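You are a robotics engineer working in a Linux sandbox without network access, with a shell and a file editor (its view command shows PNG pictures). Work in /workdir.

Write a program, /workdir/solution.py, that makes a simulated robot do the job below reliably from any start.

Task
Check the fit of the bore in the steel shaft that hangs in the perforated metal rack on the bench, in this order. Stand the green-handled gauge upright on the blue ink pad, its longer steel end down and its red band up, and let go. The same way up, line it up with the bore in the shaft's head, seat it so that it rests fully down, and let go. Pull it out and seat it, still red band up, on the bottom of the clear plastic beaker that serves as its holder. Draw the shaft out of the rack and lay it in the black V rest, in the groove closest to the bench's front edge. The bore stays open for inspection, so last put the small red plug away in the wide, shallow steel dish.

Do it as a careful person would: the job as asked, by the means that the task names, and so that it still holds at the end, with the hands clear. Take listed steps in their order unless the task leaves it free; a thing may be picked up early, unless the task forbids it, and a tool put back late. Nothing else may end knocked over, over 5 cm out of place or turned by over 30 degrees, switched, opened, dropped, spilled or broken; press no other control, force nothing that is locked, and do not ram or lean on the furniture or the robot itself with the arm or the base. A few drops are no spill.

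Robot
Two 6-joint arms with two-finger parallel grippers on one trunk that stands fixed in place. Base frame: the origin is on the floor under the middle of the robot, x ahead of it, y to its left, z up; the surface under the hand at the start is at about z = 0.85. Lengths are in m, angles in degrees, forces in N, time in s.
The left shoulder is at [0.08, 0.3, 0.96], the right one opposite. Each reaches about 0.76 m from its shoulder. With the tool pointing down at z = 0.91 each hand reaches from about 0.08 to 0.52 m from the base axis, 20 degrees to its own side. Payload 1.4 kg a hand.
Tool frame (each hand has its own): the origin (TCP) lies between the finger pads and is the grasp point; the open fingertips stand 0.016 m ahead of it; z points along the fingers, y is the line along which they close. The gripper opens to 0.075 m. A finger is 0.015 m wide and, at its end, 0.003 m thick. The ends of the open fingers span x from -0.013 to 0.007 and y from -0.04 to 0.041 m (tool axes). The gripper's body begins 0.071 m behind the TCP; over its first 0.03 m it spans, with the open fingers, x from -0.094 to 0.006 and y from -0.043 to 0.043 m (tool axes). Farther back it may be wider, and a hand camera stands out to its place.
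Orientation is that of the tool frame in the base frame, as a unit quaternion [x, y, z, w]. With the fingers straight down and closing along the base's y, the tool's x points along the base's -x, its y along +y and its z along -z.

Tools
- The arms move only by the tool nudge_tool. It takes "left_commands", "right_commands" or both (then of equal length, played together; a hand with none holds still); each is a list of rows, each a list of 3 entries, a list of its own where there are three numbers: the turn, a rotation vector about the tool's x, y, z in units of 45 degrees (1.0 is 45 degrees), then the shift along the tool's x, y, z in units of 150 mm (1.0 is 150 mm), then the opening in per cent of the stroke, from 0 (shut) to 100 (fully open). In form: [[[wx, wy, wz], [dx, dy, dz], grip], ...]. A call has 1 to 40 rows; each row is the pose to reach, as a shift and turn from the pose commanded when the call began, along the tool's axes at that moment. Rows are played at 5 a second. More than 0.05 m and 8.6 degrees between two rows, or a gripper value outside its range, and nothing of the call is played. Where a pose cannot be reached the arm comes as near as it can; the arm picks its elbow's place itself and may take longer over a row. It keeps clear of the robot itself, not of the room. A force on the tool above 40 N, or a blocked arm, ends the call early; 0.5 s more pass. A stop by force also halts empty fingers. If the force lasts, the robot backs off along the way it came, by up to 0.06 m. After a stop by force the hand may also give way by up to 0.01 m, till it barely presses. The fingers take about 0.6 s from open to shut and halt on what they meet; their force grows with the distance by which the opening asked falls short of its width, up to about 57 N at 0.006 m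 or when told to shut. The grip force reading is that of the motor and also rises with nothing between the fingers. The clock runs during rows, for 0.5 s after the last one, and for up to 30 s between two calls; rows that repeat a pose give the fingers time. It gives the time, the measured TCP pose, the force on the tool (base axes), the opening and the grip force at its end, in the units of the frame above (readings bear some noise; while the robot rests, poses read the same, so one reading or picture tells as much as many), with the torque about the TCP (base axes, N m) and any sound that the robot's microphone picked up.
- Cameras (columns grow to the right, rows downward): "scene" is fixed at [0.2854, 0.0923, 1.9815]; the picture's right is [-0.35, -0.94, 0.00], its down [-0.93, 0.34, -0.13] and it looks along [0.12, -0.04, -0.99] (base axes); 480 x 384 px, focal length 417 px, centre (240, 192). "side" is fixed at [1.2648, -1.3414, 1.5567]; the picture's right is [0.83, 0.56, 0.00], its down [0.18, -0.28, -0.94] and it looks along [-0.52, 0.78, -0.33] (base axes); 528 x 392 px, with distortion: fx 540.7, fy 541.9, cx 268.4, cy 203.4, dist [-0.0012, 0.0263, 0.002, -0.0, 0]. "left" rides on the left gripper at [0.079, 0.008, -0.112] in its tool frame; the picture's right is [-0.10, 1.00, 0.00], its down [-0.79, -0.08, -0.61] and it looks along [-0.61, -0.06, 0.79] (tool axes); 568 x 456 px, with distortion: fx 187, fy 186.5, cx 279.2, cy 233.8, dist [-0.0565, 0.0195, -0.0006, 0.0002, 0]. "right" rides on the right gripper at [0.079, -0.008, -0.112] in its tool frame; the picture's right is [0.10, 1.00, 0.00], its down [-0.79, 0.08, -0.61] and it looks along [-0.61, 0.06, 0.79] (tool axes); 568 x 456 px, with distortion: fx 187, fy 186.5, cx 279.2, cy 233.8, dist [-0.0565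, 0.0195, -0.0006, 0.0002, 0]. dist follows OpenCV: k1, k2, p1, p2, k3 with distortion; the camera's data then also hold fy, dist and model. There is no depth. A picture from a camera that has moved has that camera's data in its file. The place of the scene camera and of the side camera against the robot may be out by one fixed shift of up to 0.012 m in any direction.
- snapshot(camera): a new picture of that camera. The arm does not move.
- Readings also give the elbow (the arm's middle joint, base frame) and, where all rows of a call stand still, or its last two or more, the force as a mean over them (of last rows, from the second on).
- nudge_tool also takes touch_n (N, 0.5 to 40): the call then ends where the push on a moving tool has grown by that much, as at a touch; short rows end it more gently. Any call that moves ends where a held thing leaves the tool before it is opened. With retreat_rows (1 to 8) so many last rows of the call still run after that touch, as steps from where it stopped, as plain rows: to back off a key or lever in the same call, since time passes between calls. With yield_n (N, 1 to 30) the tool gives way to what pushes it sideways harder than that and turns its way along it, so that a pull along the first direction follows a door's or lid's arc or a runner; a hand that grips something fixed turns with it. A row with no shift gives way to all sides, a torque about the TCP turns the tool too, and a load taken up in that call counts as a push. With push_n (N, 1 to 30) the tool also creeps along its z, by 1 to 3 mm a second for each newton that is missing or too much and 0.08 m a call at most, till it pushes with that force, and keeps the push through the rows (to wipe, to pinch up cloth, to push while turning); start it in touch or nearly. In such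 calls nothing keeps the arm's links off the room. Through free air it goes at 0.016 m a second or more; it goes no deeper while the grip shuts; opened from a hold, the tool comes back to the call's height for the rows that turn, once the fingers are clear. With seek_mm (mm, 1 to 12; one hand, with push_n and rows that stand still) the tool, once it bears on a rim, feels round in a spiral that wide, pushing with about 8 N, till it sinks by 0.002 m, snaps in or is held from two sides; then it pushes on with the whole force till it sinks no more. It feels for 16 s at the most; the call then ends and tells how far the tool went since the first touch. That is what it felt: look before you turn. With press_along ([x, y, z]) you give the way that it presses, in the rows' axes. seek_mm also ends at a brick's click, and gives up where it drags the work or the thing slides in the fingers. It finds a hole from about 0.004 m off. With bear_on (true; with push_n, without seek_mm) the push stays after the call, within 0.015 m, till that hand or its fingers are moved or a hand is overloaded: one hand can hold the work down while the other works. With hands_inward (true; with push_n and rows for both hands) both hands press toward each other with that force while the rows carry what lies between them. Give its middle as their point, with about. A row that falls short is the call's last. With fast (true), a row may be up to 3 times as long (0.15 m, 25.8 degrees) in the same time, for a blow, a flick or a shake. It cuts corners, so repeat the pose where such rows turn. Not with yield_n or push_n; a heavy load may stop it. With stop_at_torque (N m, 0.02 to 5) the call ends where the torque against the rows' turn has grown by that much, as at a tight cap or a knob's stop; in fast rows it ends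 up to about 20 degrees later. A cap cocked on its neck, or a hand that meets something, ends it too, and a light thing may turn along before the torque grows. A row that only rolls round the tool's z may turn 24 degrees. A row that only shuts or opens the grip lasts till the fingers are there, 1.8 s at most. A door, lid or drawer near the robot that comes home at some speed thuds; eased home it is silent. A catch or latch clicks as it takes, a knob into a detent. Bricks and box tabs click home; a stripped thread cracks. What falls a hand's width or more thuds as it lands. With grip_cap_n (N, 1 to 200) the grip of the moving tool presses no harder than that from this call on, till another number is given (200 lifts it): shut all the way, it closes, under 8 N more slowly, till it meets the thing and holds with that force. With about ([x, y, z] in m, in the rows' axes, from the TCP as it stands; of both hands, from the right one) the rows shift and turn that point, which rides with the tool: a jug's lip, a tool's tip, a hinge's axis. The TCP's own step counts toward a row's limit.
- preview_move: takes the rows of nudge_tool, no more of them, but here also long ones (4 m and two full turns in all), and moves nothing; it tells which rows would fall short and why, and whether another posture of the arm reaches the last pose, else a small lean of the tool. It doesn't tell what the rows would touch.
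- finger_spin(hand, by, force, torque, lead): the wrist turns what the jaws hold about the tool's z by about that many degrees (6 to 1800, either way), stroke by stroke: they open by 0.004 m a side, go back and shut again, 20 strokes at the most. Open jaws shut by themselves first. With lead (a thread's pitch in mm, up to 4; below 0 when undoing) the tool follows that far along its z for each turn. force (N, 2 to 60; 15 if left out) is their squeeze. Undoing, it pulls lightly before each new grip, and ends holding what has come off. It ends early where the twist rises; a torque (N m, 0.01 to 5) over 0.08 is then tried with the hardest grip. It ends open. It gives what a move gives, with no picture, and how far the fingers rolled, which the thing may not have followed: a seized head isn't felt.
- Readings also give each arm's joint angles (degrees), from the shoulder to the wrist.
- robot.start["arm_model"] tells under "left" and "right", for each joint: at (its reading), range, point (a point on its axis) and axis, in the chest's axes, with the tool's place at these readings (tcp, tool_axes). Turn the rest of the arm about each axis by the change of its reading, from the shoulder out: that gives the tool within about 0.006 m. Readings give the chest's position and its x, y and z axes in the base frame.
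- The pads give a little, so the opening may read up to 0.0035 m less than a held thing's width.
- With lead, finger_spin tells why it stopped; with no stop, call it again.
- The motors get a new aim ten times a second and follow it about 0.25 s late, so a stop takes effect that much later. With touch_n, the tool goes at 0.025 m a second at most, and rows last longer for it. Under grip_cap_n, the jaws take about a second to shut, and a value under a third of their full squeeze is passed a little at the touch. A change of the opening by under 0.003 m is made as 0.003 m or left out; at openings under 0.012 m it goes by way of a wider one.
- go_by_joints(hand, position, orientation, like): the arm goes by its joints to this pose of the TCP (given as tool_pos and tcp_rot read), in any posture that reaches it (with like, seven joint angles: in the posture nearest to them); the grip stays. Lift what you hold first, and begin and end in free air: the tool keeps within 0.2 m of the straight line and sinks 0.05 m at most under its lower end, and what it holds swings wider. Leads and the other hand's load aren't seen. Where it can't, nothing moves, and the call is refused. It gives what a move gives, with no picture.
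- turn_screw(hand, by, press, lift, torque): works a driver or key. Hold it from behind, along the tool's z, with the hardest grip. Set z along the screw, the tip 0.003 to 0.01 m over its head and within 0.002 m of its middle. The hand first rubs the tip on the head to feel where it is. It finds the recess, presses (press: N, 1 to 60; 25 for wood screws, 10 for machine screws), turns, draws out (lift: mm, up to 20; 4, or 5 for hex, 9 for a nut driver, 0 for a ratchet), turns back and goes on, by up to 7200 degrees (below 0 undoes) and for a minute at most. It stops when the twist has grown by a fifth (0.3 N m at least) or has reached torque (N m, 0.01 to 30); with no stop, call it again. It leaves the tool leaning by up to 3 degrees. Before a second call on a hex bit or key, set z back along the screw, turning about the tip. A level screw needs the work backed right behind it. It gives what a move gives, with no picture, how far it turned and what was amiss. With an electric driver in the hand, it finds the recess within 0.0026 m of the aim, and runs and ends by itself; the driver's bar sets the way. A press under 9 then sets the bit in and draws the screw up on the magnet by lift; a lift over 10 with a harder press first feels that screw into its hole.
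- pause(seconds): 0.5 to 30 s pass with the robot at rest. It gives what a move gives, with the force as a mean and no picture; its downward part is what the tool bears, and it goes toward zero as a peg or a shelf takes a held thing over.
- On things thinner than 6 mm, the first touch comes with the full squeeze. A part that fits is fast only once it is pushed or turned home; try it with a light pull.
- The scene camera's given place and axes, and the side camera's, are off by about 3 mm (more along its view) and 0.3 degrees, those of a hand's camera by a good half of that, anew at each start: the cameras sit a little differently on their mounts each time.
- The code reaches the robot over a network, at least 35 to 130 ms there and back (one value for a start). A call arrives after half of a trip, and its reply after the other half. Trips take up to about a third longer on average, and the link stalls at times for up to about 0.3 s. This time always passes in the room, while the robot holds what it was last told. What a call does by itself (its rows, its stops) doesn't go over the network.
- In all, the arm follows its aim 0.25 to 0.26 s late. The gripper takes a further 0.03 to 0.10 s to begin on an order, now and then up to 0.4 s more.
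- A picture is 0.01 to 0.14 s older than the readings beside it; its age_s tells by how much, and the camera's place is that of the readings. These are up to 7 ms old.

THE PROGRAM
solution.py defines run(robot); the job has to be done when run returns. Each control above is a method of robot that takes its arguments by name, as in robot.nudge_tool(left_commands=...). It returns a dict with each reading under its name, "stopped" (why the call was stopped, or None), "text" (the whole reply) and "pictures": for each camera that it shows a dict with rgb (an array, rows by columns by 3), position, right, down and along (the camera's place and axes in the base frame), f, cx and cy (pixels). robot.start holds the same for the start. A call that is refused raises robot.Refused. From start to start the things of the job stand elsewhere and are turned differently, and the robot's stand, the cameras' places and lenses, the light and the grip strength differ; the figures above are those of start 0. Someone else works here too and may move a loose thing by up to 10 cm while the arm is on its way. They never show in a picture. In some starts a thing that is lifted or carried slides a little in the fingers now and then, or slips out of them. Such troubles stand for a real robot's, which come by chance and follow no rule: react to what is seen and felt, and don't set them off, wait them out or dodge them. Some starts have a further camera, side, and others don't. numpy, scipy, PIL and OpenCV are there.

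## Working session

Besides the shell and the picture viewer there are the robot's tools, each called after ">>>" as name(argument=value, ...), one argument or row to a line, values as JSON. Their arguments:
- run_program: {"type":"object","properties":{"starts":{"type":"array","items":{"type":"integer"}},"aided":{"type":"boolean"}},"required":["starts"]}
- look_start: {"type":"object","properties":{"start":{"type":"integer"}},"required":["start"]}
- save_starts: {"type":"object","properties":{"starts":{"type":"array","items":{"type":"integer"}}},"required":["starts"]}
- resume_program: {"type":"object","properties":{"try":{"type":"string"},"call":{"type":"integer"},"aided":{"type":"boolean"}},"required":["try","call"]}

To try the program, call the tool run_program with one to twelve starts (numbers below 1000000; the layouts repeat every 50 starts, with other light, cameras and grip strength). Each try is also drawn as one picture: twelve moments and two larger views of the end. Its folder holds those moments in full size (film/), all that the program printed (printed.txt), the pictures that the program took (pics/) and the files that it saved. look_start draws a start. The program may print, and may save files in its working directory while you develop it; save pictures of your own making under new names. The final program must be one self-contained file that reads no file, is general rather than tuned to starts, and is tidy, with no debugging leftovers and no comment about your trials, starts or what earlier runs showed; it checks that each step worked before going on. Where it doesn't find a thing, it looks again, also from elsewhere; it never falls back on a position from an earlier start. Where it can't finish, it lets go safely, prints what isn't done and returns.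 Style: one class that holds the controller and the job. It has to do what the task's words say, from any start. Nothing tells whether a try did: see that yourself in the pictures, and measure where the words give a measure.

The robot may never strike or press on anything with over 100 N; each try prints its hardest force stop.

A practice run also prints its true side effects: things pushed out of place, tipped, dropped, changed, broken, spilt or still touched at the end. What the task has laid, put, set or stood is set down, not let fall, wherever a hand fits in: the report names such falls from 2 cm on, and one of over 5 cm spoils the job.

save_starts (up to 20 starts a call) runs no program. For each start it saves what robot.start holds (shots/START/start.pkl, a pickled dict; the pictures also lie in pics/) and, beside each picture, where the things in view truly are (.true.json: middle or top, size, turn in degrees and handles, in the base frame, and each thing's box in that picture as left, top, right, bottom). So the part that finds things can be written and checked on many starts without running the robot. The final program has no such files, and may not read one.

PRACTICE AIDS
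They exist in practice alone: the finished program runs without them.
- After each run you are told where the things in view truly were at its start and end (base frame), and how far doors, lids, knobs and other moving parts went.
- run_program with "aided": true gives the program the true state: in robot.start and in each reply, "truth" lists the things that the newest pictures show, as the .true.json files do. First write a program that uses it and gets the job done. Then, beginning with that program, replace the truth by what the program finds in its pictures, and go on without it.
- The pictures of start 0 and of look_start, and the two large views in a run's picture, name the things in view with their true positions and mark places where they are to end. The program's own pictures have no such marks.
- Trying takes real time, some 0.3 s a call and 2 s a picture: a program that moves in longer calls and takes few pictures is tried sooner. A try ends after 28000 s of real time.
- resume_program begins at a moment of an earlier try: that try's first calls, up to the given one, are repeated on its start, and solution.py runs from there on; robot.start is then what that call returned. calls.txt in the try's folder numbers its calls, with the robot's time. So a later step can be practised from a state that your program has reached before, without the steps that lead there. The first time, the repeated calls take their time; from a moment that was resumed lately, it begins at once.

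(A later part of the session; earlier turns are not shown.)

```bash
cd /workdir; cat src/d_motion.py
```

```text
class Setback(Exception):
    """A step went wrong; the job looks at the bench again and takes it up afresh."""


class BoreCheck:
    """The controller of both arms, and the job."""

    def __init__(self, robot):
        self.robot = robot
        self.readings = robot.start
        self.random = np.random.default_rng(0)
        self.holes = self.edge = self.beaker_home = None
        self.scene_fix = np.eye(4)
        self.things = {}
        self.seats = {}
        self.unseen = set()
        self.done = set()
        self.setbacks = 0
        self.arms = {}
        chest = np.array(robot.start["chest position"])
        for hand, side in HANDS.items():
            self.arms[hand] = Record(
                foot=shift(chest + [0.06, 0.3 * side, 0]), error=ERROR_MEAN.copy(), sightings=[],
                bias=np.zeros(6), drag=np.zeros(6), weight=0.0, centre=np.eye(4), opening=STROKE,
                load=None, way_out=None, strain_limit=STRAIN_LIMIT)
            self.arms[hand].aim, self.arms[hand].command = self.read_joints(hand), self.read_pose(hand)

    # Where the arms are.

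    def read_pose(self, hand):
        """The tool's pose as the motors tell it."""
        pose = shift(self.readings[hand + "_tool_pos"])
        pose[:3, :3] = Rotation.from_quat(self.readings[hand + "_tcp_rot"]).as_matrix()
        return pose

    def read_joints(self, hand):
        return solve_joints(inverse(self.arms[hand].foot) @ self.read_pose(hand))

    def pose_at(self, hand, joints, error=None):
        """The tool's true pose at these joint readings."""
        error = self.arms[hand].error if error is None else error
        return shift(error[6:9]) @ self.arms[hand].foot @ links(joints + error[:6])[-1]

    def tool(self, hand):
        return self.pose_at(hand, self.read_joints(hand))

    def joints_for(self, hand, pose):
        """The joint readings at which the tool truly has this pose."""
        arm = self.arms[hand]
        return solve_joints(inverse(shift(arm.error[6:9]) @ arm.foot) @ pose) - arm.error[:6]

    def gap(self, hand):
        return self.readings[hand + "_finger_gap"]

    # Moving.

    def command_for(self, hand, joints, bias, drag, weight):
        """The poses to ask for, so that the soft joints come to rest at these angles.

        The drag tells, from -1 to 1, which way each joint has turned last.
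        """
        frames = links(joints)
        axes = np.stack([frame[..., :3, k] for frame, k in zip(frames, (2, 1, 1, 1, 0, 2))], -2)
        centre = place(frames[-1] @ self.arms[hand].centre)
        levers = np.stack([centre - place(frame) for frame in frames[:6]], -2)
        sag = np.cross(axes, levers)[..., 2] * np.asarray(weight)[..., None] / JOINT_STIFFNESS
        lead = bias + sag + drag * (JOINT_DRAG + LOAD_DRAG * np.abs(sag))
        return self.arms[hand].foot @ links(within_range(joints + lead))[-1]

    def strain(self, hand, joints, weight):
        """How far the tool truly hangs off its command."""
        command = self.command_for(hand, joints, self.arms[hand].bias, 0, weight)
        return length(place(command) - place(self.pose_at(hand, joints)))

    def adopt_pose(self, hand):
        """Makes the arm stay where it is."""
        arm = self.arms[hand]
        arm.aim, arm.bias, arm.drag = self.read_joints(hand), np.zeros(6), np.zeros(6)
        self.move({hand: [arm.aim]}, hops=True)

    def call(self, control, commands, **arguments):
        """Works one of the robot's controls, which leaves the hands with these commands.

        An early stop, or a hand that has lost its load, is a setback.
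        """
        reply = getattr(self.robot, control)(**arguments)
        if "left_tool_pos" in reply:
            self.readings = reply
        stop = reply.get("stopped") or next((key for key in reply if "out of reach" in key), "")
        for hand, command in commands.items():
            self.arms[hand].command = self.read_pose(hand) if stop else command
            self.arms[hand].strain_limit *= 0.9 if "blocked" in stop else 1
        if stop:
            raise Setback(f"a move ended early: {stop}")
        for hand, arm in self.arms.items():
            if arm.load and self.gap(hand) < EMPTY_GAP:
                raise Setback(f"the {arm.load.name} has left the {hand} hand")
        return reply

    def hop(self, hand, command):
        """Commands one pose outright, or by rows where the robot declines that."""
        try:
            self.call("go_by_joints", {hand: command}, hand=hand, position=place(command).tolist(),
                      orientation=Rotation.from_matrix(command[:3, :3]).as_quat().tolist(),
                      like=list(self.readings[hand + "_joint angles"]))
        except self.robot.Refused:
            self.nudge({hand: between(self.arms[hand].command, command, 3)})

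    def nudge(self, plans):
        """Commands rows of poses, and the fingers' opening, for one hand or both."""
        rows = {hand + "_commands": [[(row[:3] / (45 * DEG)).tolist(), (row[3:] / 0.15).tolist(),
                                      float(100 * self.arms[hand].opening / STROKE)]
                                     for row in untwist(inverse(self.arms[hand].command) @ poses)]
                for hand, poses in plans.items()}
        self.call("nudge_tool", {hand: poses[-1] for hand, poses in plans.items()}, **rows)

    def move(self, paths, weights=None, hops=False):
        """Plays rows of joint angles, while the weight that each hand bears changes evenly.

        Rows of nudge_tool take a large strain for a blocked arm, the sooner if the tool hardly
        moves, so there the arm hops.
        """
        count, plans = max(map(len, paths.values())), {}
        for hand, path in paths.items():
            arm = self.arms[hand]
            if slack(np.array(path)).min() < -3 * DEG:
                raise Setback(f"the {hand} arm can't reach")
            path = within_range(np.vstack([path] + [path[-1]] * (count - len(path))))
            biases, drags = [], []
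            for step in np.diff(np.vstack([arm.aim, path]), axis=0):
                arm.drag = np.clip(arm.drag + step / (0.25 * DEG), -1, 1)
                arm.bias = arm.bias * np.exp(-np.abs(step) / (15 * DEG))
                biases.append(arm.bias)
                drags.append(arm.drag)
            loads = np.linspace(arm.weight, (weights or {}).get(hand, arm.weight), count + 1)
            plans[hand] = self.command_for(hand, path, np.array(biases), np.array(drags), loads[1:])
            way = length(place(self.pose_at(hand, path[-1]) - self.pose_at(hand, arm.aim)))
            limit = arm.strain_limit * (0.55 if way < 0.006 and len(paths) == 1 else 1)
            hops = hops or self.strain(hand, path, loads[-1]).max() > limit
            arm.aim, arm.weight = path[-1], loads[-1]
        if hops:
            for row, hand in itertools.product(range(count), plans):
                self.hop(hand, plans[hand][row])
        else:
            for first in range(0, count, 40):
                self.nudge({hand: poses[first:first + 40] for hand, poses in plans.items()})

    def pace(self, hand, path, speed):
        """Rows along a way of joint angles, eased at both ends, at a speed in m/s at most."""
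        path = np.vstack([self.arms[hand].aim, path])
        marks = np.linspace(0, len(path) - 1, 12 * len(path) - 11)
        path = np.column_stack([np.interp(marks, range(len(path)), column) for column in path.T])
        poses = links(path)[-1]
        steps = untwist(inverse(poses[:-1]) @ poses[1:])
        turning = np.maximum(length(steps[:, :3]), np.abs(np.diff(path, axis=0)).max(1))
        rows = np.r_[0, np.cumsum(np.maximum(length(steps[:, 3:]) / (speed / 5),
                                             turning / min(5.5 * DEG, speed * 0.9)) + 1e-9)]
        count = int(np.ceil(rows[-1])) + (2 if rows[-1] > 2 else 0)
        ease = np.minimum(1, np.minimum(np.arange(1, count + 1), np.arange(count, 0, -1)) / 3)
        marks = np.cumsum(ease) / ease.sum() * rows[-1]
        return np.column_stack([np.interp(marks, rows, column) for column in path.T])

    def glide(self, hand, poses, speed=0.05):
        """Takes the tool through one or more poses on straight lines."""
        poses = [self.pose_at(hand, self.arms[hand].aim), *np.reshape(poses, (-1, 4, 4))]
        path = self.joints_for(hand, np.vstack([between(first, last, 8)
                                                for first, last in zip(poses, poses[1:])]))
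        self.move({hand: self.pace(hand, path, speed)})

    def bear(self, weights, rows=5):
        """Lets hands take up or give up weight, in newtons, where they are."""
        self.move({hand: [self.arms[hand].aim] * rows for hand in weights}, weights)

    def miss(self, hand):
        """How far the tool rests from where it was sent."""
        return place(self.tool(hand)) - place(self.pose_at(hand, self.arms[hand].aim))

    def settle(self, hand, across=0.0015, height=0.004, tries=6):
        """Corrects the command in free air until the tool rests where it was sent."""
        arm = self.arms[hand]
        for _ in range(tries):
            miss, joints = self.miss(hand), self.read_joints(hand)
            if length(miss[:2]) < across and abs(miss[2]) < height:
                return
            goal, arm.aim = arm.aim, joints
            arm.bias = arm.bias + 0.6 * np.clip(goal - joints, -2 * DEG, 2 * DEG)
            self.move({hand: [goal] * 2})

    def open_to(self, hand, opening):
        """Sets the fingers' opening and gives them time."""
        self.arms[hand].opening = opening
        self.nudge({hand: np.array([self.arms[hand].command] * 3)})

    # Keeping clear.

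    def obstacles(self, ignore=()):
        """The furniture, and the things that no hand holds."""
        solids = [box((-1, -2, 0), (2, 2, BENCH)), box((-1, -0.15, 0), (0.13, 0.15, 3)),
                  box((-1, -0.5, 0), (0.13, 0.5, 0.92))]
        if self.holes is None:
            return solids + [box((0.5, -2, 0), (2, 2, 1.05))]
        (front, right, _), (back, left, _) = self.holes.min(0), self.holes.max(0)
        solids += [box((front - 0.057, right - 0.06, 0), (back + 0.06, left + 0.06, RACK_TOP)),
                   box((front - 0.057, right - 0.085, 0), (back, right, BENCH + 0.012)),
                   box((front - 0.075, left + 0.07, 0), (2, 2, 0.96)),
                   box((front + 0.02, left + 0.09, 0), (2, 2, 1.5)),
                   box((front + 0.18, -2, 0), (2, right, 1.0))]
        held = [arm.load.name for arm in self.arms.values() if arm.load]
        for name, pose in self.things.items():
            if name not in held and name not in ignore:
                solids += solids_of(name, pose)
        return solids

    def balls(self, hand, joints, gap, load=None):
        arm = self.arms[hand]
        if load:
            load = balls_of(load.name, inverse(load.grip))
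        centres, radii = arm_balls(joints + arm.error[:6], gap, load)
        return centres + place(arm.foot) + arm.error[6:9], radii

    def resting_balls(self, hand, laden=False):
        """The balls that cover an arm where it is now."""
        load = self.arms[hand].load if laden else None
        return self.balls(hand, self.read_joints(hand), self.gap(hand), load)

    def clearance(self, hand, joints, gap, solids, load=None, other=True):
        """The room that an arm has at each set of joint angles.

        The fingertips need less, and the beaker, which tips at a touch, needs twice as much.
        """
        centres, radii = self.balls(hand, joints, gap, load)
        beaker = solids_of("beaker", self.things["beaker"]) if "beaker" in self.things else []
        room = np.minimum(distance_to(solids, centres), (distance_to(beaker, centres) + radii) / 2)
        if other:
            others = self.resting_balls(OTHER[hand], other == "laden")
            room = np.minimum(room, apart(centres, *others))
        return ((room - radii) / np.clip(radii / 0.009, 0.3, 1)).min(-1)

    def route(self, hand, goal):
        """Joint angles that lead round all obstacles to the goal."""
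        arm, solids = self.arms[hand], self.obstacles()

        def room(joints):
            return self.clearance(hand, joints, self.gap(hand), solids, arm.load, "laden")

        ends = np.array([arm.aim, goal])
        at_ends = room(ends) - 0.003

        def free(joints):
            allowed = at_ends + 0.06 * np.abs(joints[:, None] - ends).max(-1)
            return room(joints) > np.minimum(allowed.min(1), 0.025)

        for scatter in (0.2, 0.35, 0.5):
            share = np.clip(self.random.uniform(-0.3, 1.3, (120, 1)), 0, 1)
            nodes = ends[0] + share * (ends[1] - ends[0]) + scatter * self.random.random((120, 1)) \
                * (self.random.standard_normal((120, 6)) * 0.7 + [0, -1, -0.7, 0.7, 0, 0])
            nodes = nodes[slack(nodes) > 0]
            nodes = np.vstack([ends, nodes[free(nodes)]])
            spans = length((nodes[:, None] - nodes) * [1, 1, 0.8, 0.5, 0.4, 0.25])
            queue, reached = [(0.0, 0.0, (0,))], set()
            while queue:
                _, cost, path = heapq.heappop(queue)
                if path[-1] in reached:
                    continue
                if len(path) > 1:
                    first, last = nodes[list(path[-2:])]
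                    count = 2 + int(np.abs(last - first).max() / (1.5 * DEG))
                    if not free(np.linspace(first, last, count)).all():
                        continue
                if path[-1] == 1:
                    return nodes[list(path[1:])]
                reached.add(path[-1])
                for node in set(range(len(nodes))) - reached:
                    further = cost + spans[path[-1], node] + 0.05
                    heapq.heappush(queue, (further + spans[node, 1], further, path + (node,)))
        raise Setback(f"the {hand} arm has no free way")

    def travel(self, hand, pose):
        """Takes the tool to a pose by a free way."""
        speed = 0.1 if self.arms[hand].load else 0.16
        self.move({hand: self.pace(hand, self.route(hand, self.joints_for(hand, pose)), speed)})

    def park(self, hand):
        side = HANDS[hand]
        pose = aim([0.28, 0.56 * side, 1.15], 50 * DEG * side, 45 * DEG)
        if length(place(self.tool(hand)) - place(pose)) > 0.04:
            self.travel(hand, pose)

    # Looking.

    def look(self, camera):
        """A new picture, with the camera's true pose as far as it is known."""
        view = new_view(self.call("snapshot", {}, camera=camera)["pictures"][camera])
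        view.camera = camera
        if camera in HANDS:
            view.joints = self.read_joints(camera)
            view.mount = inverse(self.arms[camera].foot @ links(view.joints)[-1]) @ view.pose
            view.pose = self.arms[camera].mount = view.mount
            for side in (1, -1):
                finger = (FINGER_HULL + [0, self.gap(camera) / 2, 0]) * [1, side, 1]
                cv2.fillConvexPoly(view.free, cv2.convexHull(
                    project(view, finger).astype(np.int32)), 0)
            view.free[int(project(view, np.array(BODY_EDGE))[1]):] = 0
            view.pose = self.camera_pose(view, self.arms[camera].error)
        else:
            view.pose = self.scene_fix @ view.pose
        for hand in set(HANDS) - {camera}:
            centres, radii = self.resting_balls(hand)
            for centre, radius in zip(centres, radii):
                pixels = project(view, centre + 1.25 * radius * SPHERE)
                if np.abs(pixels).max() < 9999:
                    cv2.fillConvexPoly(view.free, cv2.convexHull(pixels.astype(np.int32)), 0)
        for hand, arm in self.arms.items():
            if arm.load:
                self.things[arm.load.name] = self.tool(hand) @ inverse(arm.load.grip)
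        return view

    def camera_pose(self, view, error):
        return self.pose_at(view.camera, view.joints, error) @ view.mount @ twist(error[9:])

    def sight(self, view):
        """Fixes a hand's view on the rack's holes and calibrates that arm with it."""
        arm = self.arms[view.camera]
        spread = np.r_[[DEG] * 3, [0.004] * 3] * (3.0, 1.5, 0.7)[min(len(arm.sightings), 2)]
        pivot = place(self.pose_at(view.camera, view.joints))
        pose, quality = sight_rack(view, self.holes, pivot, spread)
        if quality < 0.3:
            return False
        view.pose = pose
        arm.sightings = arm.sightings[-7:] + [
            Record(camera=view.camera, joints=view.joints, mount=view.mount, pose=pose)]

        def misses(error):
            return np.concatenate(
                [untwist(inverse(seen.pose) @ self.camera_pose(seen, error)) / SIGHTING_SPREAD
                 for seen in arm.sightings] + [(error - ERROR_MEAN) / ERROR_SPREAD])
        arm.error = least_squares(misses, arm.error, x_scale=ERROR_SPREAD, loss="soft_l1",
                                  f_scale=2).x
        return True
```

```bash
cd /workdir; cat src/e_survey.py src/f_plan.py
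```

```text
    def wake(self):
        """Raises both hands and swings them aside."""
        self.move({hand: self.pace(hand, self.joints_for(
            hand, lift(np.linspace(0.01, 0.08, 8)) @ self.tool(hand)), 0.1) for hand in HANDS})
        for waypoint in ([0.36, 0.3, 1.1, 0], [0.28, 0.56, 1.15, 50 * DEG]):
            self.move({hand: self.pace(hand, [self.joints_for(hand, aim(
                np.multiply(waypoint[:3], [1, side, 1]), waypoint[3] * side, 45 * DEG))], 0.16)
                for hand, side in HANDS.items()})

    def fix_frame(self):
        """Finds the rack and calibrates the fixed camera on it."""
        view = self.look("scene")
        holes, _ = find_rack(view)
        pose, quality = sight_rack(view, holes, place(view.pose), SCENE_SPREAD)
        if quality < 0.2:
            raise Setback("the rack isn't seen")
        self.holes, self.scene_fix = holes, pose @ inverse(view.pose)
        self.edge = holes[0, 0] - BENCH_FRONT

    def tour(self, hand):
        """Shows a hand's camera the bench and the rack from several sides, new ones each time."""
        side, arm = HANDS[hand], self.arms[hand]
        foot = place(arm.foot)
        bearing = np.arctan2(*(self.holes[:6].mean(0) + [0.08, 0, 0] - foot)[1::-1])
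        scatter = np.array([0, 0, 10, 12, 0, 0]) * bool(arm.sightings)
        views, arm.opening = [], STROKE
        for stop in CALIBRATION_STOPS:
            reach, height, swing, yaw, pitch, roll = stop + scatter * self.random.uniform(-1, 1, 6)
            swing = bearing + side * swing * DEG
            point = [foot[0] + reach * np.cos(swing), foot[1] + reach * np.sin(swing), height]
            pose = aim(point, swing + side * yaw * DEG, pitch * DEG, side * roll * DEG)
            joints = self.joints_for(hand, pose)
            if slack(joints) > 0 and self.clearance(hand, joints, STROKE, self.obstacles(),
                                                    other="laden") > 0.02:
                self.travel(hand, pose)
                self.move({hand: [arm.aim]})
                views.append(self.look(hand))
                self.sight(views[-1])
        self.park(hand)
        return views

    # Finding things.

    def model_of(self, name):
        """A thing's model, without what the rack and the other things hide of it."""
        low, high = self.holes.min(0) - RACK_MARGIN, self.holes.max(0) + RACK_MARGIN
        screens = [box((*low[:2], 0), (*high[:2], RACK_SHELF))]
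        for other, pose in self.things.items():
            if other not in (name, "pad", "rest"):
                screens += solids_of(other, pose)

        def model(view, pose):
            underside = RACK_TOP - 0.007 if view.pose[2, 3] < RACK_TOP else RACK_SHELF
            return thing_terms(name, view, pose, screens + [box((*low[:2], underside), high)])
        return model

    def track(self, name, views, spread, pivot=None, least=0.0):
        """Corrects a thing's pose within a spread of turns and shifts, and tells how well it fits.

        A fit that is uncertain, or no better than the least asked, changes nothing and gives 0.
        """
        pose = self.things[name]
        pivot = middle_of(name, pose) if pivot is None else pivot
        pose, quality = fit(self.model_of(name), views, pose, pivot,
                            np.multiply(spread, SPREAD_UNITS))
        if quality <= max(CERTAINTY[name], least):
            return 0.0
        self.things[name] = pose
        return quality

    def target(self, kind):
        return site_at(kind, self.things[SEATS[kind].bearer] @ SEATS[kind].pose)

    def seats_for(self, name):
        return [kind for thing, kind, _ in STEPS
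                if thing == name and SEATS[kind].bearer in self.things]

    def seat_of(self, name):
        """The kind of place where a thing rests, as its pose tells."""
        pose = self.things[name]
        for kind in self.seats_for(name):
            seat = self.target(kind).path[0]
            offset = place(pose) - place(seat)
            tilt = np.arccos(np.clip(axis_of(pose) @ axis_of(seat), -1, 1)) / DEG
            if np.less([length(offset[:2]), abs(offset[2]), tilt], SEATS[kind].room).all():
                return kind
        return "rack" if name == "shaft" and pose[2, 2] > 0.9 else "bench"

    def guesses(self, name, views):
        """Lists of poses that a thing may have, each with a spread and whether it is likely."""
        if name in self.things:
            yield [self.things[name]], resting_spread(name, self.things[name]), True
        if name == "shaft":
            poses, model = shift(self.holes - [0, 0, SHAPES[name][5][0]]), self.model_of(name)
            merits = [agreement(terms_of(model, views, pose), pose[None], 1, 4.0)[0]
                      for pose in poses]
            yield poses[np.argsort(merits)[-2:]], (0, 0, 0, 1, 1, 0), True
            if self.seats.get(name, "rack") == "rack":
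                return
        else:
            posture = POSTURES["gauge"][0] if name == "gauge" else np.eye(4)
            turning = 10 * (name in ("gauge", "pad"))
            yield scour(name, views, posture, BENCH), (0, 0, turning, 4, 4, 0), True
        for kind in self.seats_for(name):
            yield self.target(kind).path[:1], (4, 4, 0, 5, 5, 2), True
        for level, posture in itertools.product((BENCH + 0.004, RACK_TOP), POSTURES.get(name, ())):
            yield scour(name, views, posture, level, 3), (4, 4, 10, 5, 5, 4), False

    def locate(self, name, views):
        """Searches the pictures for a thing: its likeliest pose, and whether that is sure."""
        model, best, found = self.model_of(name), 0.0, None
        for view in views:
            view.fields.clear()
        for poses, spread, likely in self.guesses(name, views):
            for guess in poses:
                pose, quality = fit(model, views, guess, middle_of(name, guess),
                                    np.multiply(spread, SPREAD_UNITS))
                if quality > best + 0.02:
                    best, found = quality, pose
            if likely and best > 1.3 * CERTAINTY[name]:
                return found, True
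        return found, False

    def survey(self):
        """Looks the bench over and finds the things; a step whose work is undone is open again."""
        if self.holes is None:
            self.fix_frame()
        views, doubts = [self.look("scene")], {}
        for hand, arm in self.arms.items():
            if not arm.load:
                views += self.tour(hand)
        loose = [name for name in CERTAINTY if not self.holder(name)]
        for name in loose:
            pose, sure = self.locate(name, views)
            if sure:
                self.things[name] = pose
            else:
                doubts[name] = [guess for guess in (self.things.get(name), pose)
                                if guess is not None]
        self.unseen = {name for name in doubts if not self.find_among(name, doubts[name])}
        for name in set(loose) - self.unseen:
            if self.seat_of(name) != self.seats.get(name):
                self.done.discard(self.seats.get(name))
                self.seats[name] = self.seat_of(name)

    def find_among(self, name, poses):
        """Whether a closer look finds a thing at one of some poses; else the first one stands."""
        for pose in poses:
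            self.things[name] = pose
            if self.look_closer(name, resting_spread(name, pose)):
                return True
            self.things[name] = poses[0]
        return False

    def anchor(self, view, name):
        """Corrects a view's pose so that it shows a thing just where that is known to be."""
        pose = self.things[name]
        if not self.track(name, [view], (0.1, 0.1, 0, 4, 4, 3), least=0.27):
            return False
        view.pose = pose @ inverse(self.things[name]) @ view.pose
        self.things[name] = pose
        return True

    def watch(self, hand, point, dips, along, floor=BENCH):
        """Pictures a point from above with an empty hand, best along a line; [] if it can't."""
        yaw, dip, far, roll, aside = combinations(
            np.arange(-150, 151, 10) * DEG, np.multiply(dips, DEG),
            (0.12, 0.15, 0.2, 0.27, 0.35, 0.45), np.arange(-180, 1, 30) * DEG,
            (-32 * DEG, -18 * DEG))
        cameras = aim(point, yaw, dip, roll) @ lift(-far) @ turn("x", aside)
        poses = cameras @ inverse(self.arms[hand].mount)
        joints = self.joints_for(hand, poses)
        ends = place(lift([[0.0], [0.06]])) + point
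        rays = ends + (place(cameras) - ends) * np.linspace(0.05 / far, 1, 8)[:, None, :, None]
        hidden = (apart(rays, *self.resting_balls(OTHER[hand])).min(0) < 0.012).mean(0)
        merit = (np.abs(axis_of(aim(point, yaw, 0)) @ along) / length(along) - 2 * far - hidden
                 + 0.03 * self.setbacks * self.random.random(len(far)))
        order = np.argsort(-merit)
        order = order[slack(joints[order]) > 4 * DEG]
        solids = self.obstacles() + [box((-2, -2, 0), (2, 2, floor))]
        room = self.clearance(hand, joints[order], self.gap(hand), solids, other="laden")
        if not (room > 0.035).any():
            return []
        self.travel(hand, poses[order[room > 0.035][0]])
        self.move({hand: [self.arms[hand].aim]})
        return [self.look(hand)]

    def look_closer(self, name, spread):
        """Whether an empty hand, the nearer one first, finds a thing where it should be."""
        point = place(middle_of(name, self.things[name]))
        for hand in sorted(HANDS, key=lambda hand: -HANDS[hand] * point[1]):
            if not self.arms[hand].load:
                if not self.arms[OTHER[hand]].load:
                    self.park(OTHER[hand])
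                views = self.watch(hand, point, (35, 50, 65), point - place(self.arms[hand].foot),
                                   BENCH + 0.13)
                self.park(hand)
                if views and self.track(name, views, spread):
                    return True
        return False

    def confirm(self, name, views, spread):
        """Finds a thing where it should be; if the views don't show it, a hand looks closer."""
        if not (self.track(name, views, spread) or self.look_closer(name, spread)):
            raise Setback(f"the {name} isn't where it should be")

    # Choosing grips.

    def stances(self, hand, name, grips, site, limit=3000):
        """The ways in which a hand can serve a site, cheapest first.

        Each is a grip's number, that grip spun about the thing's axis, and a cost.
        """
        number, spin = combinations(np.flatnonzero(np.isfinite(grips.cost)),
                                    np.arange(0, 360, GRIP_STEPS[name][1]) * DEG)
        holds = turn("z", spin) @ grips.poses[number]
        poses = np.concatenate([[site.path[0] @ holds @ lift(-BACK_OFF)],
                                site.path[:, None] @ holds])
        joints = self.joints_for(hand, poses)
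        spare = slack(joints).min(0)
        swing = np.abs(np.diff(joints, axis=0)).max((0, 2))
        lever = length((place(poses[1]) - place(site.path[0] @ lift(WEIGHTS[name][1])))[:, :2])
        way = length((joints[-1] - self.arms[hand].aim)[:, 3:]) * grips.held[number]
        cost = (site.cost + (8 * DEG / np.maximum(spare - 1.5 * DEG, 0.2 * spare)) ** 2
                + (swing / (30 * DEG)) ** 2 + (poses[1, :, 2, 1] / 0.5) ** 2 + (lever / 0.048) ** 4
                + 0.3 * (joints[1, :, 4] / (60 * DEG)) ** 2 + 0.4 * (way / (90 * DEG)) ** 2)
        if site.kind == "bore":
            cost += np.maximum(grips.lean[number] / (30 * DEG) - 1, 0)
        solids = self.obstacles(ignore=[name])
        chosen = np.flatnonzero((spare > 0) & (swing < 45 * DEG))
        tips = carry(poses[1, chosen], np.array([(-0.003, 0, 0.012), (-0.044, 0, -0.1)]))
        chosen = chosen[distance_to(solids, tips).min(1) > 0.001]
        chosen = chosen[np.argsort((cost + grips.cost[number])[chosen])[:limit]]
        joints = joints[:, chosen]
        gap = np.minimum(grips.width[number[chosen]] + site.spare, STROKE)
        room = np.minimum(
            self.clearance(hand, joints[[0, 1, -1]], gap, solids, other=False).min(0),
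            self.clearance(hand, joints[1], gap, solids_of(name, site.path[0]), other=False)
            + grips.held[number[chosen]])
        cost = cost[chosen] + (0.012 / np.maximum(room, 1e-4)) ** 2 + (0.007 / np.maximum(room, 1e-4)) ** 4
        order = np.argsort(cost)
        order = order[room[order] > 0.0005]
        return Record(number=number[chosen][order], holds=holds[chosen][order], cost=cost[order],
                      joints=joints[:, order], gap=gap[order])

    def best_stances(self, hand, name, grips, sites):
        """For each grip the cheapest stance at any of the sites, and the costs of these."""
        best, costs = {}, np.full(len(grips.cost), np.inf)
        for site in sites:
            found = self.stances(hand, name, grips, site)
            for number, first in zip(*np.unique(found.number, return_index=True)):
                if found.cost[first] < costs[number]:
                    costs[number] = found.cost[first]
                    best[number] = Record(hand=hand, site=site, hold=found.holds[first],
                                          width=grips.width[number], lean=grips.lean[number],
                                          gap=found.gap[first])
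        return best, costs

    def present_grip(self, hand):
        """A list of grips that holds just the one which a hand has."""
        load = self.arms[hand].load
        return Record(poses=load.grip[None], width=np.array([load.width]), cost=np.zeros(1),
                      height=load.grip[2, 3:], lean=np.array([load.lean]), held=np.ones(1, bool))

    def cheapest(self, hand, sites):
        """The best stance in which a hand can bring its load to any of the sites, if any."""
        name = self.arms[hand].load.name
        return self.best_stances(hand, name, self.present_grip(hand), sites)[0].get(0)

    def least_cost(self, name, site):
        """What it costs to serve a site with the best grip of either hand."""
        return min(self.stances(hand, name, grips_of(name), site).cost.min(initial=np.inf)
                   for hand in HANDS)

    def holder(self, name):
        return next((hand for hand, arm in self.arms.items()
                     if arm.load and arm.load.name == name), None)

    def sources(self, hand, name):
        """The sites that stand for the place where a thing rests now."""
        if self.seats[name] == "rack":
            return rack_sites(self.things[name], place(self.arms[hand].foot))
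        return [site_at(self.seats[name], self.things[name])]

    def air_sites(self, name, points):
        """Places over the bench where a thing can be held upright, clear of everything."""
        poses = shift(np.add(points, [self.edge, 0, -SHAPES[name][-1][1] / 2]))
        centres = carry(poses, balls_of(name, np.eye(4))[:, :3])
        room = distance_to(self.obstacles(ignore=[name]), centres).min(1)
        return [Record(kind="air", bearer=None, spare=0.04, path=pose[None],
                       cost=(0.07 / (pose[0, 3] - self.edge)) ** 2) for pose in poses[room > 0.045]]

    def plan(self, name, targets):
        """A cost and the stances that bring a thing to a target; four, if it changes hands.

        After setbacks, chance has a growing say in the grips, so that a failure isn't repeated.
        """
        grips, holder = grips_of(name), self.holder(name)
        grips.cost += 0.6 * self.setbacks * self.random.random(len(grips.cost))
        if holder:
            grips = Record(**{key: np.concatenate([values, vars(grips)[key]])
                              for key, values in vars(self.present_grip(holder)).items()})
            takes = {hand: ({0: None}, np.where(grips.held & (hand == holder), 0, np.inf))
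                     for hand in HANDS}
        else:
            takes = {hand: self.best_stances(hand, name, grips, self.sources(hand, name))
                     for hand in HANDS}
        puts = {hand: self.best_stances(hand, name, grips, targets) for hand in HANDS}
        plans = []
        for hand in HANDS:
            total = grips.cost + takes[hand][1] + puts[hand][1]
            if np.isfinite(total.min()):
                number = total.argmin()
                plans.append((total.min(), [takes[hand][0][number], puts[hand][0][number]]))
        for hand in HANDS if name != "plug" else ():
            costs = [grips.cost + takes[hand][1], grips.cost + puts[OTHER[hand]][1]]
            bound = min([cost for cost, _ in plans], default=np.inf) - HANDOVER_COST
            for cost, numbers, stances in self.handovers(hand, name, grips, costs, bound):
                plans.append((cost + HANDOVER_COST, [takes[hand][0][numbers[0]], *stances,
                                                     puts[OTHER[hand]][0][numbers[1]]]))
        return min(plans, key=lambda plan: plan[0], default=(np.inf, None))

    def spot_for_beaker(self, site):
        """Where, close to its own place, the beaker leaves the best way to the shaft's site."""
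        before, angles = dict(self.things), np.arange(0, 360, 30) * DEG
        here = place(before["beaker"])
        if self.beaker_home is None:
            self.beaker_home = here
        spots = self.beaker_home + carry(turn("z", angles), np.array([(BEAKER_SHIFT, 0, 0)]))[:, 0]
        room = distance_to(self.obstacles(ignore=["beaker", "gauge"])[1:], spots + [0, 0, 0.01])
        spots, costs = [here, *spots[(room > 0.042) & (spots[:, 0] > self.edge + 0.05)]], []
        for spot in spots:
            self.things.update({name: shift(spot - here) @ before[name]
                                for name in ("beaker", "gauge")})
            costs.append(self.least_cost("shaft", site) * (0.5 if spot is here else 1))
        self.things = before
        return spots[np.argmin(costs)]

    def plan_aside(self, name):
        """The same for a free spot of the bench, or for the pad that the thing came from."""
        holder, solids = self.holder(name), self.obstacles(ignore=[name])[1:]
        source = self.arms[holder].load.source if holder else None
        plans = []
        for extra, posture in (0, POSTURES[name][-1]), (3, POSTURES[name][0]):
            x, y, yaw = combinations(*FREE_SPOTS, np.arange(1 if posture[2, 2] > 0.5 else 4))
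            x += self.edge
            poses = resting(x, y, yaw * 90 * DEG, posture)
            points = carry(poses, balls_of(name, np.eye(4))[:, :3])
            room = np.minimum(distance_to(solids, points), points[..., 0] - self.edge).min(1)
            cost = extra + (np.hypot(x - 0.4, y) / 0.4) ** 2 + (0.05 / np.maximum(room, 0.01)) ** 2
            sites = [site_at("bench", poses[k], cost[k]) for k in np.argsort(cost)
                     if room[k] > 0.04][:80:10]
            plans.append(self.plan(name, sites + [source] * bool(source and source.kind == "pad")))
        return min(plans, key=lambda plan: plan[0])

    def handovers(self, giver, name, grips, costs, bound):
        """Ways to pass a thing to the other hand, given what each grip costs either hand."""
        hands = giver, OTHER[giver]
        if costs[0].min() + costs[1].min() >= bound:
            return
        for site in self.air_sites(name, HANDOVER_POINTS):
            sides = [self.stances(hand, name, Record(**{**vars(grips), "cost": cost}), site, 1000)
                     for hand, cost in zip(hands, costs)]
            first, second = combinations(*(np.arange(len(side.cost)) for side in sides))
            numbers = sides[0].number[first], sides[1].number[second]
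            spacing = np.abs(grips.height[numbers[0]] - grips.height[numbers[1]])
            total = (sides[0].cost[first] + sides[1].cost[second] + costs[0][numbers[0]]
                     + costs[1][numbers[1]] + (0.04 / (spacing + 1e-3)) ** 4)
            order = np.argsort(total)[:4000]
            for pairs in np.array_split(order[total[order] < bound], 10):
                (ours, sizes), (theirs, _) = (
                    self.balls(hand, side.joints[1, index[pairs]], side.gap[index[pairs]])
                    for hand, side, index in zip(hands, sides, (first, second)))
                room = (apart(ours, theirs, sizes) - sizes).min(-1)
                if (room > 0.012).any():
                    rated = np.where(room > 0.012, total[pairs] + (0.02 / room) ** 2, np.inf)
                    pair, bound = pairs[rated.argmin()], rated.min()
                    yield bound, [number[pair] for number in numbers], [
                        Record(hand=hand, site=site, hold=side.holds[index[pair]],
                               width=grips.width[number[pair]], lean=grips.lean[number[pair]],
                               gap=side.gap[index[pair]])
                        for hand, side, index, number in zip(hands, sides, (first, second), numbers)]
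                    break
```

```bash
cd /workdir; cat src/c_vision.py; cat dev/ed.py; awk 'length>100{print FILENAME":"FNR": "length}' src/*.py
```

```text
def new_view(picture):
    """A picture with its camera's pose (x right, y down, z along) and lens."""
    pose = shift(picture["position"])
    axes = np.array([picture["right"], picture["down"], picture["along"]], float).T
    pose[:3, :3] = Rotation.from_matrix(axes).as_matrix()
    rgb = np.asarray(picture["rgb"], np.uint8)
    return Record(rgb=rgb, pose=pose, free=np.ones(rgb.shape[:2], np.uint8), fields={},
                  focal=np.array([picture["f"], picture.get("fy", picture["f"])]),
                  centre=np.array([picture["cx"], picture["cy"]]) - 0.5,
                  lens=np.array(picture.get("dist", np.zeros(5)), float))


def project(view, points):
    """The pixels of points; those that the lens can't show land far outside the picture."""
    local = ((points - place(view.pose)) @ view.pose[:3, :3]).astype(np.float32)
    depth = np.maximum(local[..., 2], 1e-3)
    x, y = np.clip(local[..., 0] / depth, -4, 4), np.clip(local[..., 1] / depth, -4, 4)
    if view.lens.any():
        k1, k2, p1, p2, k3 = view.lens.tolist()
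        r2 = x * x + y * y
        grow = 1 + r2 * (k1 + r2 * (k2 + r2 * k3))
        x, y = (x * grow + 2 * p1 * x * y + p2 * (r2 + 2 * x * x),
                y * grow + 2 * p2 * x * y + p1 * (r2 + 2 * y * y))
    pixels = np.stack([x, y], -1) * view.focal + view.centre
    return np.where(local[..., 2:] > 0.01, np.clip(pixels, -9999, 9999), -9999).astype(np.float32)


def sample(image, pixels, method=cv2.INTER_LINEAR):
    """The image at pixels (m, n, 2); zero outside it."""
    if not pixels.size:
        return np.zeros(pixels.shape[:2] + image.shape[2:])
    return cv2.remap(image, pixels.astype(np.float32), None, method)


def shade(view, kind):
    """How "red", "green", "blue" or "dark" each pixel is, from 0 to 1, whatever the light."""
    image = np.log(cv2.GaussianBlur(view.rgb.astype(np.float32), (0, 0), 0.6) + 12)
    if kind == "dark":
        grey = image.max(2)
        return np.clip((np.percentile(grey[::4, ::4], 75) - grey - 0.4) / 0.7, 0, 1)
    image -= np.median((image - image.mean(2, keepdims=True))[::4, ::4], axis=(0, 1))
    channel = ["red", "green", "blue"].index(kind)
    return np.clip((image[..., channel] - np.delete(image, channel, 2).mean(2)) / 0.5, 0, 1)


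def field(view, kind):
    """A view's shade and edges of one kind: "all" edges, "faint" ones, or those of a shade."""
    kind = "all" if kind == "streak" else kind
    if kind not in view.fields:
        if kind in ("all", "faint"):
            image = np.log(view.rgb.astype(np.float32) + 25).mean(2)
        else:
            image = shade(view, kind).astype(np.float32)
        floor = {"all": 0.012, "faint": 0.005}.get(kind, 0.08)
        smooth = cv2.GaussianBlur(image, (0, 0), 0.8)
        slope = np.dstack([cv2.Sobel(smooth, -1, 1, 0), cv2.Sobel(smooth, -1, 0, 1)]) / 8
        slope *= view.free[..., None]
        gx, gy = slope[..., 0], slope[..., 1]
        power = gx * gx + gy * gy
        weight = power / (cv2.dilate(power, np.ones((3, 3))) + 1e-12) / (power + floor ** 2)
        layers = np.dstack([(gx * gx - gy * gy) * weight, 2 * gx * gy * weight, image * view.free])
        view.fields[kind] = Record(slope=slope, floor=floor, layers={0: layers})
    return view.fields[kind]


def trace(term, poses):
    """A term's pixels, unit normals and weights, with its thing at each of the poses."""
    pixels = project(term.view, carry(poses, term.points))
    weights = term.weights * sample(term.view.free, pixels, cv2.INTER_NEAREST)
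    if term.directions is None:
        return pixels, None, weights
    along = project(term.view, carry(poses, term.points + 0.001 * term.directions)) - pixels
    return pixels, along[..., ::-1] * [-1, 1] / (length(along)[..., None] + 1e-6), weights


def agreement(terms, poses, blur, doubt=1.0):
    """How well outlines lie on edges and spots on their shade, from about 0 to 1."""
    if len(poses) > 5000:
        return np.concatenate([agreement(terms, part, blur, doubt)
                               for part in np.array_split(poses, 1 + len(poses) // 5000)])
    total, count, step = np.zeros(len(poses)), doubt, 2 if blur >= 2 else 1
    for term in terms:
        layers = field(term.view, term.kind).layers
        if blur not in layers:
            gain = np.sqrt(1 + np.array([1, 1, 0]) * blur * blur / 1.2, dtype=np.float32)
            layers[blur] = cv2.GaussianBlur(layers[0], (0, 0), blur)[::step, ::step] * gain
        pixels, normals, weights = trace(term, poses)
        seen = sample(layers[blur], pixels / step)
        if normals is None:
            match = seen[..., 2]
        else:
            nx, ny = normals[..., 0], normals[..., 1]
            match = seen[..., 0] * (nx * nx - ny * ny) + seen[..., 1] * 2 * nx * ny
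        total, count = total + (match * weights).sum(-1), count + np.maximum(weights, 0).sum(-1)
    return total / count


def terms_of(model, views, pose):
    return [term for view in views for term in model(view, pose) if len(term.points)]


def thinned(terms, count):
    """The same terms with about so many outline points in all."""
    step = 1 + sum(len(term.points) for term in terms) // count
    return [term if term.directions is None else Record(
        view=term.view, kind=term.kind, points=term.points[::step],
        directions=term.directions[::step], weights=term.weights[::step] * step) for term in terms]


def search(terms, moved, spread, blurs, seed):
    """The parameters, about zero within their spread, at which the terms agree best."""
    random, elite, crowd = np.random.default_rng(seed), 24, 500
    trials = spread * random.standard_normal((4 * crowd, len(spread)))
    trials[0] = 0
    doubt = 1 + sum(np.abs(term.weights).sum() for term in terms)
    for blur in np.repeat(blurs, 2):
        merit = (agreement(terms, moved(trials), blur, doubt)
                 - 0.0025 * ((trials / spread) ** 2).sum(1))
        best = trials[np.argsort(-merit)[:elite]]
        a, b, c, d = random.integers(0, elite, (4, crowd))
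        trials = (best[np.minimum(a, b)] + 0.5 * (best[c] - best[d]) * random.random((crowd, 1))
                  + 0.15 * blur / blurs[0] * spread * random.standard_normal((crowd, len(spread)))
                  * random.random((crowd, 1)))
        trials[:elite] = best
    return best[0]


def nearest_edges(edges, pixels, normals, reach):
    """For points of an outline: how far along the normal an edge lies, and how clear it is."""
    steps = np.arange(-reach, reach + 0.01, 0.5)
    slope = sample(edges.slope, pixels[:, None] + normals[:, None] * steps[:, None],
                   cv2.INTER_CUBIC)
    across = np.abs((slope * normals[:, None]).sum(-1))
    inner = across[:, 1:-1]
    peak = ((inner >= across[:, :-2]) & (inner > across[:, 2:])
            & (inner > 0.88 * length(slope)[:, 1:-1]))
    merit = peak * inner / (inner + 2 * edges.floor) * np.exp(-(steps[1:-1] / reach) ** 2)
    index = merit.argmax(1) + 1
    before, top, after = (across[np.arange(len(index)), index + k] for k in (-1, 0, 1))
    fine = 0.25 * np.clip((before - after) / np.minimum(before - 2 * top + after, -1e-9), -2, 2)
    return steps[index] + fine, (merit.max(1) > 0) * top ** 2 / (top ** 2 + edges.floor ** 2)


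def refine(terms, moved, found, spread):
    """Draws the outlines onto the nearest edges; the six-sided green handle gets some leeway."""
    terms = [term for term in terms if term.directions is not None and term.kind != "streak"]
    for reach in (4, 3, 2.5, 2, 2) if terms else ():
        rows, poses = [], moved(found + np.vstack([0 * spread, np.diag(spread / 100)]))
        for term in terms:
            pixels, normals, weights = trace(term, poses)
            slopes = 100 * ((pixels[1:] - pixels[0]) * normals[0]).sum(-1).T
            leeway = (term.kind == "green") * 0.001 * term.view.focal[0] / length(
                carry(poses[0], term.points) - place(term.view.pose)).mean()
            misses, clear = nearest_edges(field(term.view, term.kind), pixels[0], normals[0],
                                          reach + leeway)
            rows.append((slopes, misses, clear * weights[0] * (np.abs(slopes).max(1) < 200),
                         np.full(len(misses), 0.25 * reach + 2 * leeway)))
        slopes, misses, weights, scales = map(np.concatenate, zip(*rows))
        step = np.zeros(len(spread))
        for _ in range(4):
            trust = weights / (1 + ((misses - slopes @ step) / scales) ** 2)
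            step = np.linalg.solve(slopes.T @ (slopes * trust[:, None]) + np.eye(len(spread)),
                                   slopes.T @ (trust * misses) - found / spread)
        found = found + step * spread
    return found


def fit(model, views, guess, pivot, spread, blurs=(3, 2, 1), seed=0):
    """The pose near a guess at which a model fits the views best, and how well it fits there.

    The spread tells how far the thing may be turned about and shifted along the pivot's axes.
    """
    spread = np.maximum(spread, 1e-6)

    def moved(trials):
        return pivot @ twist(trials) @ inverse(pivot) @ guess

    found = search(thinned(terms_of(model, views, guess), 300), moved, spread, blurs, seed)
    pose = moved(refine(terms_of(model, views, moved(found)), moved, found, spread))
    return pose, agreement(terms_of(model, views, pose), pose[None], 1, 4.0)[0]


def circles(rings, count):
    """Points and tangents on level circles, each given by its height and radius."""
    angle, (height, radius) = np.arange(count) * 2 * np.pi / count, np.transpose(rings)[..., None]
    cos, sin = np.cos(angle) + 0 * radius, np.sin(angle) + 0 * radius
    return (np.stack([radius * cos, radius * sin, height + 0 * cos], -1).reshape(-1, 3),
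            np.stack([-sin, cos, 0 * cos], -1).reshape(-1, 3) * np.repeat(radius, count)[:, None]
            * 2 * np.pi / count)


def strokes(lines, step):
    """Points and steps along straight lines, given as pairs of ends."""
    points, steps = [np.zeros((0, 3))], [np.zeros((0, 3))]
    for first, last in np.reshape(lines, (-1, 2, 3)):
        count = max(1, int(round(length(last - first) / step)))
        points.append(first + np.outer((np.arange(count) + 0.5) / count, last - first))
        steps.append(np.tile((last - first) / count, (count, 1)))
    return np.vstack(points), np.vstack(steps)


def rectangle(half_x, half_y, height):
    corners = np.array([(1, 1, 1), (-1, 1, 1), (-1, -1, 1), (1, -1, 1)]) * [half_x, half_y, height]
    return np.stack([corners, np.roll(corners, -1, 0)], 1)


def flanks(sections, eye, sides=(1, -1), step=0.003):
    """Lines along round sections as seen from a point; sides 1 and -1 bound them."""
    lines = []
    for bottom, top, lower, upper in sections:
        share = (lower + (upper - lower) * (eye[2] - bottom) / (top - bottom)) / length(eye[:2])
        for side in sides if abs(share) < 1 else ():
            spin = turn("z", np.arctan2(eye[1], eye[0]) + side * np.arccos(share))
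            lines.append(carry(spin, np.array([(lower, 0, bottom), (upper, 0, top)])))
    return strokes(lines, step)


def contour(sections, eye):
    """The rims and flanks of round sections, as seen from a point in their frame."""
    rings = [ring for bottom, top, lower, upper in sections
             for ring in ((bottom, lower), (top, upper))]
    count = 16 + int(800 * max(radius for _, radius in rings))
    return [np.vstack(part) for part in zip(circles(rings, count), flanks(sections, eye))]


def blocked(view, points, solids, way=1):
    """Whether the line of sight passes through solids before points (way 1) or behind (-1)."""
    rays = place(view.pose) - points
    shares = np.minimum(np.geomspace(0.001, 0.3, 30) / length(rays)[:, None], 1)
    along = points[:, None] + way * rays[:, None] * shares[..., None]
    return distance_to(solids, along).min(1) < -0.0003


def term_of(view, pose, kind, points, steps, weights, screens, backdrops=()):
    """What a view can show of an outline (with steps along it) or of spots (steps None).

    Points behind the screens or before the backdrops are left out, and an outline counts by
    its length in the picture.
    """
    points = np.asarray(points, float)
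    placed = carry(pose, points)
    pixels = project(view, placed)
    weights = weights * np.ones(len(points))
    if steps is not None:
        weights *= np.minimum(length(project(view, carry(pose, points + steps)) - pixels) / 4, 1.5)
    shown = sample(view.free, pixels[None], cv2.INTER_NEAREST)[0] > 0
    shown[shown] = ~(blocked(view, placed[shown], screens)
                     | blocked(view, placed[shown], backdrops, -1))
    return Record(view=view, kind=kind, points=points[shown], weights=weights[shown],
                  directions=None if steps is None else (steps / length(steps)[:, None])[shown])


def rack_model(holes):
    """The rims of the rack's holes, the slots in its shelf, and its front edges."""
    low, high = holes.min(0) - RACK_MARGIN, holes.max(0) + RACK_MARGIN
    rim, round_steps = circles([(0, HOLE_RADIUS)], 24)
    slot, square_steps = strokes(rectangle(SLOT_HALF, SLOT_HALF, RACK_SHELF - RACK_TOP), 0.006)
    front, front_steps = strokes([[(low[0], y, z - 0.003) for y in (low[1], high[1])]
                                  for z in (RACK_TOP, RACK_SHELF)], 0.01)
    points = np.vstack([(holes[:, None] + np.vstack([rim, slot])).reshape(-1, 3), front])
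    steps = np.vstack([np.tile(np.vstack([round_steps, square_steps]), (len(holes), 1)),
                       front_steps])

    def model(view, pose):
        rays = place(view.pose) - points
        crossing = points + rays * (RACK_TOP - points[:, 2:]) / np.maximum(rays[:, 2:], 1e-3)
        covered = ((crossing > low - 0.003) & (crossing < high + 0.003))[:, :2].all(1)
        shown = np.where(points[:, 2] < RACK_TOP - 0.01, ~covered, rays[:, 2] > 0.015)
        steep = np.minimum(1, 4 * np.abs(rays[:, 2]) / length(rays))
        return [term_of(view, pose, "all", points[shown], steps[shown], steep[shown], [])]
    return model


def thing_terms(name, view, pose, screens):
    """What a view shows of a thing, apart from what the screens hide.

    The shiny shaft shows streaks along its length, which dim the edges of its steps.
    """
    eye = place(inverse(pose) @ view.pose)
    own = solids_of(name, pose) if len(SHAPES.get(name, ())) > 1 else []
    steel = [own[index] for index in OUTLINES[name]["all"]] if name == "gauge" else []
    terms = []
    for kind, spots in SPOTS.get(name, {}).items():
        points, weights = np.array(spots)[:, :3], np.array(spots)[:, 3]
        sizes = np.minimum(0.003 * view.focal[0] / length(points - eye), 3)
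        terms.append(term_of(view, pose, kind, points, None, weights * sizes, screens + steel))
    if name == "pad":
        outline = strokes(rectangle(PAD_SIZE[0] / 2, PAD_SIZE[1] / 2, PAD_TOP), 0.005)
        return terms + [term_of(view, pose, "blue", *outline, 1, screens)]
    if name == "rest":
        return terms + [term_of(view, pose, "dark", *strokes(rest_lines(eye), 0.006), 1, screens)]
    for kind, chosen in OUTLINES[name].items():
        backdrops = [own[index] for index in chosen] if kind in ("red", "green") else []
        points, steps = contour([SHAPES[name][index] for index in chosen], eye)
        dim = (name == "shaft") * (steps[:, 2] == 0) * (np.abs(points[:, 2] - 0.088) < 0.087)
        terms.append(term_of(view, pose, kind, points, steps, 1 - 0.75 * dim, screens + own,
                             backdrops))
    if name == "shaft":
        streaks = flanks(SHAPES[name][:4], eye, np.linspace(-0.56, 0.56, 5), 0.005)
        terms.append(term_of(view, pose, "streak", *streaks, 0.5, screens + own))
        points, steps = circles(BORE_MOUTH, 32)
        shown = ((points[:, :2] @ eye[:2] > 0) == (np.arange(64) >= 32)) & (eye[2] > points[:, 2])
        terms.append(term_of(view, pose, "dark", points[shown], steps[shown], 1.5, screens))
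    return terms


def rest_lines(eye):
    """The outline of the V rest's two rows of blocks: the near foot and the far grooves."""
    lines = []
    for y, height in REST_ROWS:
        near = np.sign(eye[1] - y) * BLOCK_THICKNESS / 2
        lines.append([(-0.029, y + near, 0.004), (2 * GROOVE_PITCH + 0.029, y + near, 0.004)])
        for x, side in zip(*combinations(np.arange(3) * GROOVE_PITCH, (-1, 1))):
            lines.append([(x, y - near, height - GROOVE_DEPTH),
                          (x + side * GROOVE_DEPTH, y - near, height)])
    return lines


def find_rack(view):
    """The middles of the rack's holes as the fixed camera sees them, and how clear they are."""
    step = 0.0025
    xs, ys = np.arange(0.4, 1.25, step), np.arange(-0.6, 0.7, step)
    centres = np.c_[(*combinations(xs, ys), np.full(len(xs) * len(ys), RACK_TOP))]
    rim, steps = circles([(0, HOLE_RADIUS)], 12)
    term = Record(view=view, kind="all", points=rim, directions=steps * 100, weights=1.0)
    shown = sample(view.free, project(view, centres.reshape(len(xs), -1, 3)), cv2.INTER_NEAREST)
    merit = (agreement([term], shift(centres), 0.8, 2.0).reshape(len(xs), -1) - 0.15) * shown
    grid = np.c_[tuple(combinations(*map(range, RACK_GRID)))] * HOLE_PITCH
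    cells = np.rint(grid / step).astype(int)
    rows, columns = merit.shape - cells.max(0)
    total = sum(merit[i:i + rows, j:j + columns] for i, j in cells)
    i, j = np.unravel_index(total.argmax(), total.shape)
    return np.c_[grid + [xs[i], ys[j]], np.full(len(grid), RACK_TOP)], total.max()


def sight_rack(view, holes, pivot, spread):
    """The camera's pose at which the rack fits a view, and how well it fits."""
    model, blurs = rack_model(holes), (5, 3, 2, 1, 0.6)
    motion, _ = max((fit(model, [view], np.eye(4), shift(pivot), spread, blurs, seed)
                     for seed in range(4)), key=lambda found: found[1])
    pose = inverse(motion) @ view.pose
    moved = Record(**{**vars(view), "pose": pose})
    motion, quality = fit(model, [moved], np.eye(4), shift(pivot), spread / 2)
    return inverse(motion) @ pose, quality


def resting(x, y, yaw, posture, level=BENCH):
    """The poses of a thing that rests in a posture with its middle over x, y."""
    return shift(np.stack(np.broadcast_arrays(x, y, level), -1)) @ turn("z", yaw) @ posture


def scour(name, views, posture, level, count=4):
    """The poses at which a thing most likely rests in a posture on a level."""
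    turned = name == "pad" or abs(posture[2, 2]) < 0.5
    step, yaws = (0.01, np.arange(0, 360, 20) * DEG) if turned else (0.005, [0])
    x, y, yaw = combinations(*(np.arange(low, high, step) for low, high in WORK_AREA.T), yaws)
    poses, merit = resting(x, y, yaw, posture, level), 0.0
    if name in SPOTS:
        terms = [Record(kind=kind, points=np.array(spots)[:, :3], directions=None,
                        weights=np.array(spots)[:, 3]) for kind, spots in SPOTS[name].items()]
    else:
        points, steps = contour(SHAPES[name], place(inverse(posture) @ shift([0, 1e-3, 1])))
        chosen = np.abs(steps @ posture[2, :3]) < 0.5 * length(steps)
        chosen = np.flatnonzero(chosen)[::chosen.sum() // 40]
        terms = [Record(kind=next(iter(OUTLINES[name])), points=points[chosen], weights=1.0,
                        directions=(steps / length(steps)[:, None])[chosen])]
    for view in views[:1] if name == "shaft" else views:
        shown = [Record(view=view, **vars(term)) for term in terms]
        merit += np.maximum(agreement(shown, poses, 1, 4.0), 0) ** 2
    found = []
    for _ in range(count):
        best = merit.argmax()
        found.append(poses[best])
        merit[np.hypot(x - x[best], y - y[best]) < 0.02] = 0
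    return found
def sub(p,a,b):
    import glob
    p=glob.glob('/workdir/src/%s_*.py'%p)[0] if len(p)==1 else p
    s=open(p).read(); assert s.count(a)==1,(p,a,s.count(a)); open(p,'w').write(s.replace(a,b))
src/a_geometry.py:188: 104
src/d_motion.py:28: 103
src/f_plan.py:35: 107
src/f_plan.py:177: 101
src/g_job.py:29: 101
src/g_job.py:68: 101
src/g_job.py:140: 102
```

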